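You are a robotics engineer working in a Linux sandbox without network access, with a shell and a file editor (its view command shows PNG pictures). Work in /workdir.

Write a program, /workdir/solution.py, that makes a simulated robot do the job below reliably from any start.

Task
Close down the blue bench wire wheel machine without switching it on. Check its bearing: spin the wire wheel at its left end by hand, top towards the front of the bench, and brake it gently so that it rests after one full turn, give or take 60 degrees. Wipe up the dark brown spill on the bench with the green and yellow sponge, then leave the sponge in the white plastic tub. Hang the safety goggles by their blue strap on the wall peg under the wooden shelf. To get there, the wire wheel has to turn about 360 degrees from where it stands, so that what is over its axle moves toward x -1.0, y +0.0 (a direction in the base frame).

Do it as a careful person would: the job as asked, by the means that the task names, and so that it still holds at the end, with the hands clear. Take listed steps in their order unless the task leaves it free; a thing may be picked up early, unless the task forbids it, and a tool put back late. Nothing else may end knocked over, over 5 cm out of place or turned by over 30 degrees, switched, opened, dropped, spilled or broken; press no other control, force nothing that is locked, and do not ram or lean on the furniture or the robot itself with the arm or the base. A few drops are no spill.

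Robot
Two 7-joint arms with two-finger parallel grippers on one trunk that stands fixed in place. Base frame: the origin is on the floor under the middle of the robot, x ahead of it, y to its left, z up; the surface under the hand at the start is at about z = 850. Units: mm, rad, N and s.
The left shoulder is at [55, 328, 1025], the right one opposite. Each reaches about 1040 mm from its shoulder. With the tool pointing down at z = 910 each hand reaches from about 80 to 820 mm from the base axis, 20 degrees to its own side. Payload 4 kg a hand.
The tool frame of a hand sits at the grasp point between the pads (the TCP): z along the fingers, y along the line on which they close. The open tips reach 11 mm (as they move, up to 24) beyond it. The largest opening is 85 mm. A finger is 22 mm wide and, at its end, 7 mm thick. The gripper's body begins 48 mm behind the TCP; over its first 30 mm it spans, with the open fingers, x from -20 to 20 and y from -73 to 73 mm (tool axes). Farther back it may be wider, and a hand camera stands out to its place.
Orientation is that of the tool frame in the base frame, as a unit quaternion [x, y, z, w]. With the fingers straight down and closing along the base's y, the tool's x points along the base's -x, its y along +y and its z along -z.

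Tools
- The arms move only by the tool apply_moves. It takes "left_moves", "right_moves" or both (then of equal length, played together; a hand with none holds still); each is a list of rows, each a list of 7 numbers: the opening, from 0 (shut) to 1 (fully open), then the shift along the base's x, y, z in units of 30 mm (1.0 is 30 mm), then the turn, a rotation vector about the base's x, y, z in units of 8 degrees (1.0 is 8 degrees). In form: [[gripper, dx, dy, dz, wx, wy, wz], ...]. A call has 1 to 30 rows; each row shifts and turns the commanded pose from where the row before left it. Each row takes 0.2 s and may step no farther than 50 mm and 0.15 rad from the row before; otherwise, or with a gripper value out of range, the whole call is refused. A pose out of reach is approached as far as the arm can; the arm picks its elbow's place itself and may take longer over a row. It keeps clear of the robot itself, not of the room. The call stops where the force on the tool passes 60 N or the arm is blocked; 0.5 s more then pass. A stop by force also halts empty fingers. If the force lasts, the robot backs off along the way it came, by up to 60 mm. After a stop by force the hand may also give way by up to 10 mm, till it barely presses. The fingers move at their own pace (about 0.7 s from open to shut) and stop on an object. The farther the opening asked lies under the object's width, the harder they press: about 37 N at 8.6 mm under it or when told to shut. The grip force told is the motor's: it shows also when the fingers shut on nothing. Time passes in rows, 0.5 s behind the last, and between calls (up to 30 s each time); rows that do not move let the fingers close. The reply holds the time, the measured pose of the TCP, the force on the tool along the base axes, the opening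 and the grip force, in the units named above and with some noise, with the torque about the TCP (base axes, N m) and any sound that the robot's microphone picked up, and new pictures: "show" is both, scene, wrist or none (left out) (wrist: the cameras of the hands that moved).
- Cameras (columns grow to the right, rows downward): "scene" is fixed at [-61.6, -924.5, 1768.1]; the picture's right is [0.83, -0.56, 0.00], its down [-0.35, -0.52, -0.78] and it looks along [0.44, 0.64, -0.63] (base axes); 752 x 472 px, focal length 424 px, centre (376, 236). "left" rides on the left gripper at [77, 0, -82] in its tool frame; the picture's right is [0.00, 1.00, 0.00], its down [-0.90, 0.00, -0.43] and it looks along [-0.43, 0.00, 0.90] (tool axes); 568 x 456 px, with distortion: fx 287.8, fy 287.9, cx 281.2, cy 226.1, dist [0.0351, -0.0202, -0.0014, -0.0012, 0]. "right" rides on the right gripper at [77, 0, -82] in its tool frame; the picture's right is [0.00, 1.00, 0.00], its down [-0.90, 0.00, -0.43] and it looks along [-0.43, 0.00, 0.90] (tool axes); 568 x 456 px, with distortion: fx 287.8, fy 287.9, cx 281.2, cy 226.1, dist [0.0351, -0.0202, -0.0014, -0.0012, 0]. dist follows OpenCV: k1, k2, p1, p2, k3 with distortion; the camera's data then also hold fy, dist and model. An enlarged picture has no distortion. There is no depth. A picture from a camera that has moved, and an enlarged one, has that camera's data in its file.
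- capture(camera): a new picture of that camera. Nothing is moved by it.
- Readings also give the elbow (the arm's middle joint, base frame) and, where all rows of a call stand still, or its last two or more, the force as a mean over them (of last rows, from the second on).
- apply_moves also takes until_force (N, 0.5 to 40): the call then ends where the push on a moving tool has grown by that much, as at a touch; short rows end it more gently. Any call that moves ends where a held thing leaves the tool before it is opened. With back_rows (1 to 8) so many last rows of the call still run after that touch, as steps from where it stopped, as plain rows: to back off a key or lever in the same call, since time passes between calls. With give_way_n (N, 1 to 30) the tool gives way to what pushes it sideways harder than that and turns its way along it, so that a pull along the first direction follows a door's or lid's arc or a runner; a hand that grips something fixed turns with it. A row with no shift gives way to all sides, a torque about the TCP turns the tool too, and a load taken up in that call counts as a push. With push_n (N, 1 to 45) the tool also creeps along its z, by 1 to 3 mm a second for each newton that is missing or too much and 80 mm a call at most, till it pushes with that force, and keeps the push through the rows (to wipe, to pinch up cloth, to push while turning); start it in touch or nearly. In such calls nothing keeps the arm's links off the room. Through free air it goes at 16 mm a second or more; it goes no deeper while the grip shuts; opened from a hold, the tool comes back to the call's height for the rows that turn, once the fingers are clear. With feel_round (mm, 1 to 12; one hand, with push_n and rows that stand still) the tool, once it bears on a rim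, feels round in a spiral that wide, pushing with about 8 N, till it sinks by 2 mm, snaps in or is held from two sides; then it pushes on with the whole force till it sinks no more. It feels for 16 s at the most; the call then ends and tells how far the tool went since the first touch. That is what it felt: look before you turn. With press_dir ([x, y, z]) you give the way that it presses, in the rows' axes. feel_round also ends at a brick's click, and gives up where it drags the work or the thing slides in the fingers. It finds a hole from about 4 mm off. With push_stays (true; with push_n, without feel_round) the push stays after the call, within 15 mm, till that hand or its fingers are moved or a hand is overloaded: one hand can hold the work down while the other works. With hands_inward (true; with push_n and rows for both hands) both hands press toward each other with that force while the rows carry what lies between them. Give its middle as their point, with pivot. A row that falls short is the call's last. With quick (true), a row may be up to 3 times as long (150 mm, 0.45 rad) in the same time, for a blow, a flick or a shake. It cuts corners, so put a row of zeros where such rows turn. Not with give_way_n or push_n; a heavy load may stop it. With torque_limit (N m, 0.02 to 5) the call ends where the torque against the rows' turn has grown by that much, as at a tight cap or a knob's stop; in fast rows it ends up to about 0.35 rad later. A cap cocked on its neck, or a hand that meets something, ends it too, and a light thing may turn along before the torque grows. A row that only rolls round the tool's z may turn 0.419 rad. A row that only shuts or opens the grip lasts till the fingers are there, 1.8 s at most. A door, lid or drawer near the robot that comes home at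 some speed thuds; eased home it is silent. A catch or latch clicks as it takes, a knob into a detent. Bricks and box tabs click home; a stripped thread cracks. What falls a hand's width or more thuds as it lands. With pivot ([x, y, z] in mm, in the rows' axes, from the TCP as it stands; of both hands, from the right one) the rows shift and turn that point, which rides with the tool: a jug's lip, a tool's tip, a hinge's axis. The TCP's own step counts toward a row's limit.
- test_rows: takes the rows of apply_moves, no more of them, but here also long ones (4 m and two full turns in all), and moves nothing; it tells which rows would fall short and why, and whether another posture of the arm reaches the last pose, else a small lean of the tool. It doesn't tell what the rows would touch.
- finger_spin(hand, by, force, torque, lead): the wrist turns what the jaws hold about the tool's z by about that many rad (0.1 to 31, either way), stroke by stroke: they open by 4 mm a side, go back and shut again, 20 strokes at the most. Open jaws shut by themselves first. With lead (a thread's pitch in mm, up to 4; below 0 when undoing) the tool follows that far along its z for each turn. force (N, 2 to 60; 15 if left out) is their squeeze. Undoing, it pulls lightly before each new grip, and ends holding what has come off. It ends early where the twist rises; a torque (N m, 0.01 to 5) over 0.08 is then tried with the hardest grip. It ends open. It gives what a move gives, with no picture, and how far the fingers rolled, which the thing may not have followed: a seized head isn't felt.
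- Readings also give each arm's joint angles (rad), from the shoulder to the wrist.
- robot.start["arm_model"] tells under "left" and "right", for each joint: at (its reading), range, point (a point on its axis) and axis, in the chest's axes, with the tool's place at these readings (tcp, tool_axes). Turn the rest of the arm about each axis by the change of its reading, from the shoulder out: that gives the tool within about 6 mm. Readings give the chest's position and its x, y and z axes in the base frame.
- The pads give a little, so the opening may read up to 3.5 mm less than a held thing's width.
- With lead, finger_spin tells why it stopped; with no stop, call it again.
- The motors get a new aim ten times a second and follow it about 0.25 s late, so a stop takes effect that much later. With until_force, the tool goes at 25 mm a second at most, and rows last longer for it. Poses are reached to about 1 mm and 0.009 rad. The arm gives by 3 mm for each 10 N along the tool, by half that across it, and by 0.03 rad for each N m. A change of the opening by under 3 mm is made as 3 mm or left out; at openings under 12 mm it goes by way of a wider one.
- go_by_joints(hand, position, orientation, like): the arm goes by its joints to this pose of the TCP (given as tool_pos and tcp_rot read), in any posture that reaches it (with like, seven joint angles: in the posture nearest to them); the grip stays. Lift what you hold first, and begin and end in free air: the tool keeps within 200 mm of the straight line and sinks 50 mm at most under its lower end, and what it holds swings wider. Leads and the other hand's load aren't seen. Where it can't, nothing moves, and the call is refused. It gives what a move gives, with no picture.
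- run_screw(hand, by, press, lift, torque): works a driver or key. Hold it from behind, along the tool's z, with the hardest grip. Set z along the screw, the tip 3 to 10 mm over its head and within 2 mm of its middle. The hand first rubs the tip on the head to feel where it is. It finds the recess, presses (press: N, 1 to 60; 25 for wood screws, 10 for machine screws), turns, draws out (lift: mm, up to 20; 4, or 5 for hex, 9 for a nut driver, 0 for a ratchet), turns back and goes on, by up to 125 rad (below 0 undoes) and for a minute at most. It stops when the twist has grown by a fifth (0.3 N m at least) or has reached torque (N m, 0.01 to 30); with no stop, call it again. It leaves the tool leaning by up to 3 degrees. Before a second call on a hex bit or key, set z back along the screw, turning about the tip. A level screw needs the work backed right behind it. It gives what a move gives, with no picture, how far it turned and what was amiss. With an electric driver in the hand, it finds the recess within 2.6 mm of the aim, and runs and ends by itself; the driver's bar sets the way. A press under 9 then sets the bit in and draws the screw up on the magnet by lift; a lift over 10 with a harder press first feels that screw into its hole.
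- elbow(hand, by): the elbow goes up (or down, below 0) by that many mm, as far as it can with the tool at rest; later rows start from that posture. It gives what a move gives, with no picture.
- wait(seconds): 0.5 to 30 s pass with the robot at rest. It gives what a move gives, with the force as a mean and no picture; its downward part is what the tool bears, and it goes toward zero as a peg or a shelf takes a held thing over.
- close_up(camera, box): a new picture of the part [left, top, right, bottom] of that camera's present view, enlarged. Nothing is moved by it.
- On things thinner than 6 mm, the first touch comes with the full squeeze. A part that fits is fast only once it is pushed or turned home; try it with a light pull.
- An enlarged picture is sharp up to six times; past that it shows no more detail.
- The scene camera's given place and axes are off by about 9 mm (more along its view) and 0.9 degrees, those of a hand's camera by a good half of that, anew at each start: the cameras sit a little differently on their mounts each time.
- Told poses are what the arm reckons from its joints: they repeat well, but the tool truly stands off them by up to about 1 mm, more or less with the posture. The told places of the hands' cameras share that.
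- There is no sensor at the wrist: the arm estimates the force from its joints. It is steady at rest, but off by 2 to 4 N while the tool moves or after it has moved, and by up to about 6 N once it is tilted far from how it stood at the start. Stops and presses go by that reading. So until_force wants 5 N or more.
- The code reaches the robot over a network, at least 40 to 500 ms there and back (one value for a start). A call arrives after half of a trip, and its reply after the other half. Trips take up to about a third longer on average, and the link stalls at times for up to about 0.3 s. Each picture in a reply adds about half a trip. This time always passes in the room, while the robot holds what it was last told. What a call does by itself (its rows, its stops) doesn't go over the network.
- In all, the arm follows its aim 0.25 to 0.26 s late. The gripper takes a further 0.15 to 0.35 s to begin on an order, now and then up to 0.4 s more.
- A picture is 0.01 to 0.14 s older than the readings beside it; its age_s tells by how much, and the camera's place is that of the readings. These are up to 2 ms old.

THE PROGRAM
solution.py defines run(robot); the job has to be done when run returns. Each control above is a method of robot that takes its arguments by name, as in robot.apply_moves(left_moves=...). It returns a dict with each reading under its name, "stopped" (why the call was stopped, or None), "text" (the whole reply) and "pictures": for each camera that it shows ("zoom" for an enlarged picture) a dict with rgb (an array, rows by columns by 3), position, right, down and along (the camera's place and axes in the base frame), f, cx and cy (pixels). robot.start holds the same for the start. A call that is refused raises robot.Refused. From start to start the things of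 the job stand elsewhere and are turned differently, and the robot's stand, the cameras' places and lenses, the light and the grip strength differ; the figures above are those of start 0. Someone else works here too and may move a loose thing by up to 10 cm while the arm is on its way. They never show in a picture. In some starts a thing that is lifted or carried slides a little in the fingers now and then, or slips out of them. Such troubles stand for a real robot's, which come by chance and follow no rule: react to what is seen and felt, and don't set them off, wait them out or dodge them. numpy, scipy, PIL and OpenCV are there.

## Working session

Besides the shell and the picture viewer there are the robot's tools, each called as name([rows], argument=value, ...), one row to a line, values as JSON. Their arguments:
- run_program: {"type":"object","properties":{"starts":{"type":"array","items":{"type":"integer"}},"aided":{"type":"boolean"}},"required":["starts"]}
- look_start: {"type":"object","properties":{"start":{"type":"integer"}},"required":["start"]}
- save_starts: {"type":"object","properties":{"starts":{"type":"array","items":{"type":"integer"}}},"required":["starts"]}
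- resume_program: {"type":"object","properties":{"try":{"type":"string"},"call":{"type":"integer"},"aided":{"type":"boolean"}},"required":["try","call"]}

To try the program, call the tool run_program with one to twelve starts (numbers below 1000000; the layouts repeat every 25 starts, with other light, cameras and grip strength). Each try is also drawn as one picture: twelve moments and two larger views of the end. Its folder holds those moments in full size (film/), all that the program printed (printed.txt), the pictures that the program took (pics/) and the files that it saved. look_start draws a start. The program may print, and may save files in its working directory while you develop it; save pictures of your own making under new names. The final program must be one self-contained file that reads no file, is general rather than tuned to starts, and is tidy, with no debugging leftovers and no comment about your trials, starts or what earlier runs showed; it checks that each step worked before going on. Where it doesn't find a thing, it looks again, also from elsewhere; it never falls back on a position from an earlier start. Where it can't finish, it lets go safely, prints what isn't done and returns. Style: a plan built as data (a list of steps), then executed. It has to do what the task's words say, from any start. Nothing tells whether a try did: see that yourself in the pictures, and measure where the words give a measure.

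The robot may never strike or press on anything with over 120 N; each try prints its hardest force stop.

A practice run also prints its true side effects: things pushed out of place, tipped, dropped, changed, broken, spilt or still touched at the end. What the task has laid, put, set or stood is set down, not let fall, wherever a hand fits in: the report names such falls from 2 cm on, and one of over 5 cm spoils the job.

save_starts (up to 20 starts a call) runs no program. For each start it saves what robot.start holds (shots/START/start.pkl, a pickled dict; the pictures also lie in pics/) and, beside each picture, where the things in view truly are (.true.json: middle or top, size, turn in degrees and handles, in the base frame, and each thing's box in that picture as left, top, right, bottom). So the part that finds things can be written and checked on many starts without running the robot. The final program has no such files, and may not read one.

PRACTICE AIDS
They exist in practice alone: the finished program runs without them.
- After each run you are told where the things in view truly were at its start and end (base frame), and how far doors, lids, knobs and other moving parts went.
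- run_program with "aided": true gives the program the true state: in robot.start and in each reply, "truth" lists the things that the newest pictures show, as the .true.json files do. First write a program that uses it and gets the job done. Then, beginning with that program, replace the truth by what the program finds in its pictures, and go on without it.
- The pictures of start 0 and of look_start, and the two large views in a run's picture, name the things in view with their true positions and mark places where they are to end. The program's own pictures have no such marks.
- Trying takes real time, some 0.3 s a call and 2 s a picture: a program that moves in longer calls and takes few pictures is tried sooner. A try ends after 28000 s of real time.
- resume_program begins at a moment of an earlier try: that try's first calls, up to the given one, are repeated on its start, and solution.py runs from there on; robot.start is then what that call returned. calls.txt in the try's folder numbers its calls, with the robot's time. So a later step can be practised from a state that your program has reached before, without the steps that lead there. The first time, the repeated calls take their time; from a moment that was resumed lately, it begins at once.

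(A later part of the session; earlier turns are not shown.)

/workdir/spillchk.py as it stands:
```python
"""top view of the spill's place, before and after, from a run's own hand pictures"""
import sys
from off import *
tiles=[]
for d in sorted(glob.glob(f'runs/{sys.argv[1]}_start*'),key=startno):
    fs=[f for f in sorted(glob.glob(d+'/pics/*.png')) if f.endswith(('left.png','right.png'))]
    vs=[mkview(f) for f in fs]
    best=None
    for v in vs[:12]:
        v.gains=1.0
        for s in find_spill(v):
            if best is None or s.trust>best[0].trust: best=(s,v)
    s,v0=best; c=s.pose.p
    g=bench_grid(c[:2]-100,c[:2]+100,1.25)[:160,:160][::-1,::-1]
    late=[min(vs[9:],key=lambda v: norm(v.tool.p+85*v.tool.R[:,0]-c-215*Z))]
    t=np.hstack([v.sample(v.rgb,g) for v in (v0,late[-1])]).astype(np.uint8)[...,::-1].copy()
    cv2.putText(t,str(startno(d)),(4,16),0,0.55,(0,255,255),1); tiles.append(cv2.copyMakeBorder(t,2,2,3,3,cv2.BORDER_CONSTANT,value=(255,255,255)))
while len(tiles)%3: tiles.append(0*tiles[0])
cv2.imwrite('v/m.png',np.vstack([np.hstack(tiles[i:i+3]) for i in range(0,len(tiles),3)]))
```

```bash
cd /workdir && sed -i "s/runs\/{sys.argv\[1\]}_start\*/runs\/{sys.argv[1]}_start*/" spillchk.py && python spillchk.py '0[45][90]' 2>&1 | tail -2; ls -d runs/0[45][90]_start* | tr '\n' ' '; md5sum solution.py runs/048_start2000/solution.py runs/050_start2024/solution.py
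```

```text
runs/040_start1002 runs/040_start1017 runs/049_start2003 runs/049_start2006 runs/049_start2008 runs/049_start2012 runs/049_start2016 runs/049_start2017 runs/049_start2018 runs/049_start2019 runs/049_start2020 runs/049_start2021 runs/049_start2022 runs/049_start2023 runs/050_start2024 e3d99747eb4ca1e0b4bdc1796dee1593  solution.py
e3d99747eb4ca1e0b4bdc1796dee1593  runs/048_start2000/solution.py
e3d99747eb4ca1e0b4bdc1796dee1593  runs/050_start2024/solution.py
```

```bash
cd /workdir && sed -i "s|sorted(glob.glob(f'runs/{sys.argv\[1\]}_start\*'),key=startno)|sorted([d for n in sys.argv[1:] for d in glob.glob(f'runs/{n}_start*')],key=startno)|" spillchk.py && rm v/m.png && python spillchk.py 049 050 && ls v/m.png
```

```text
v/m.png
```

View /workdir/v/m.png

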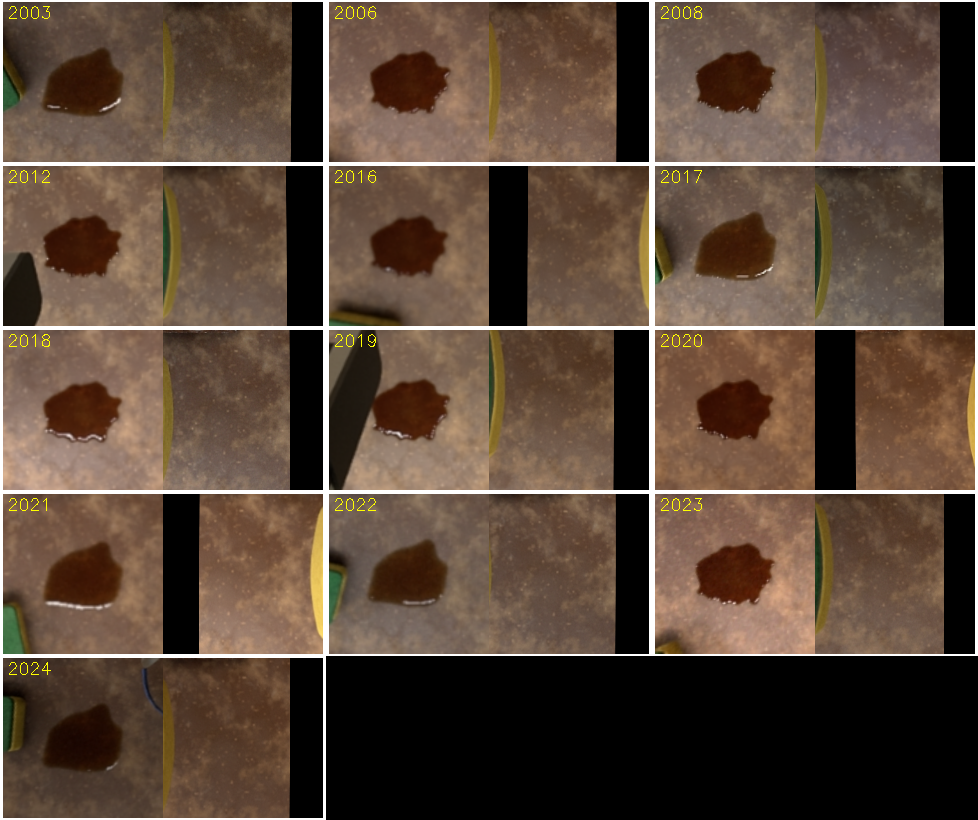

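View /workdir/runs/049_start2021/film.png

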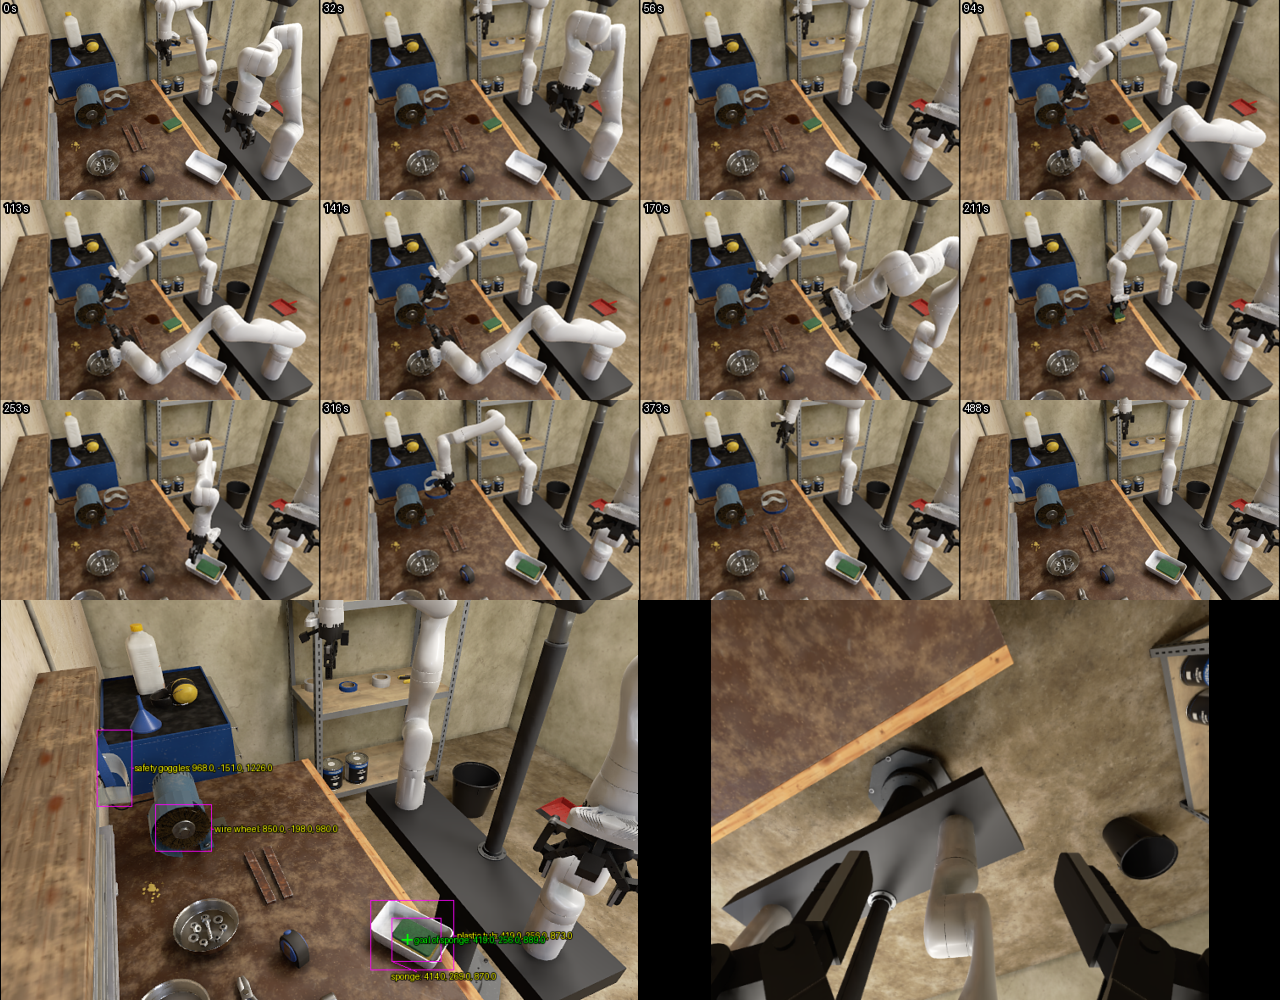

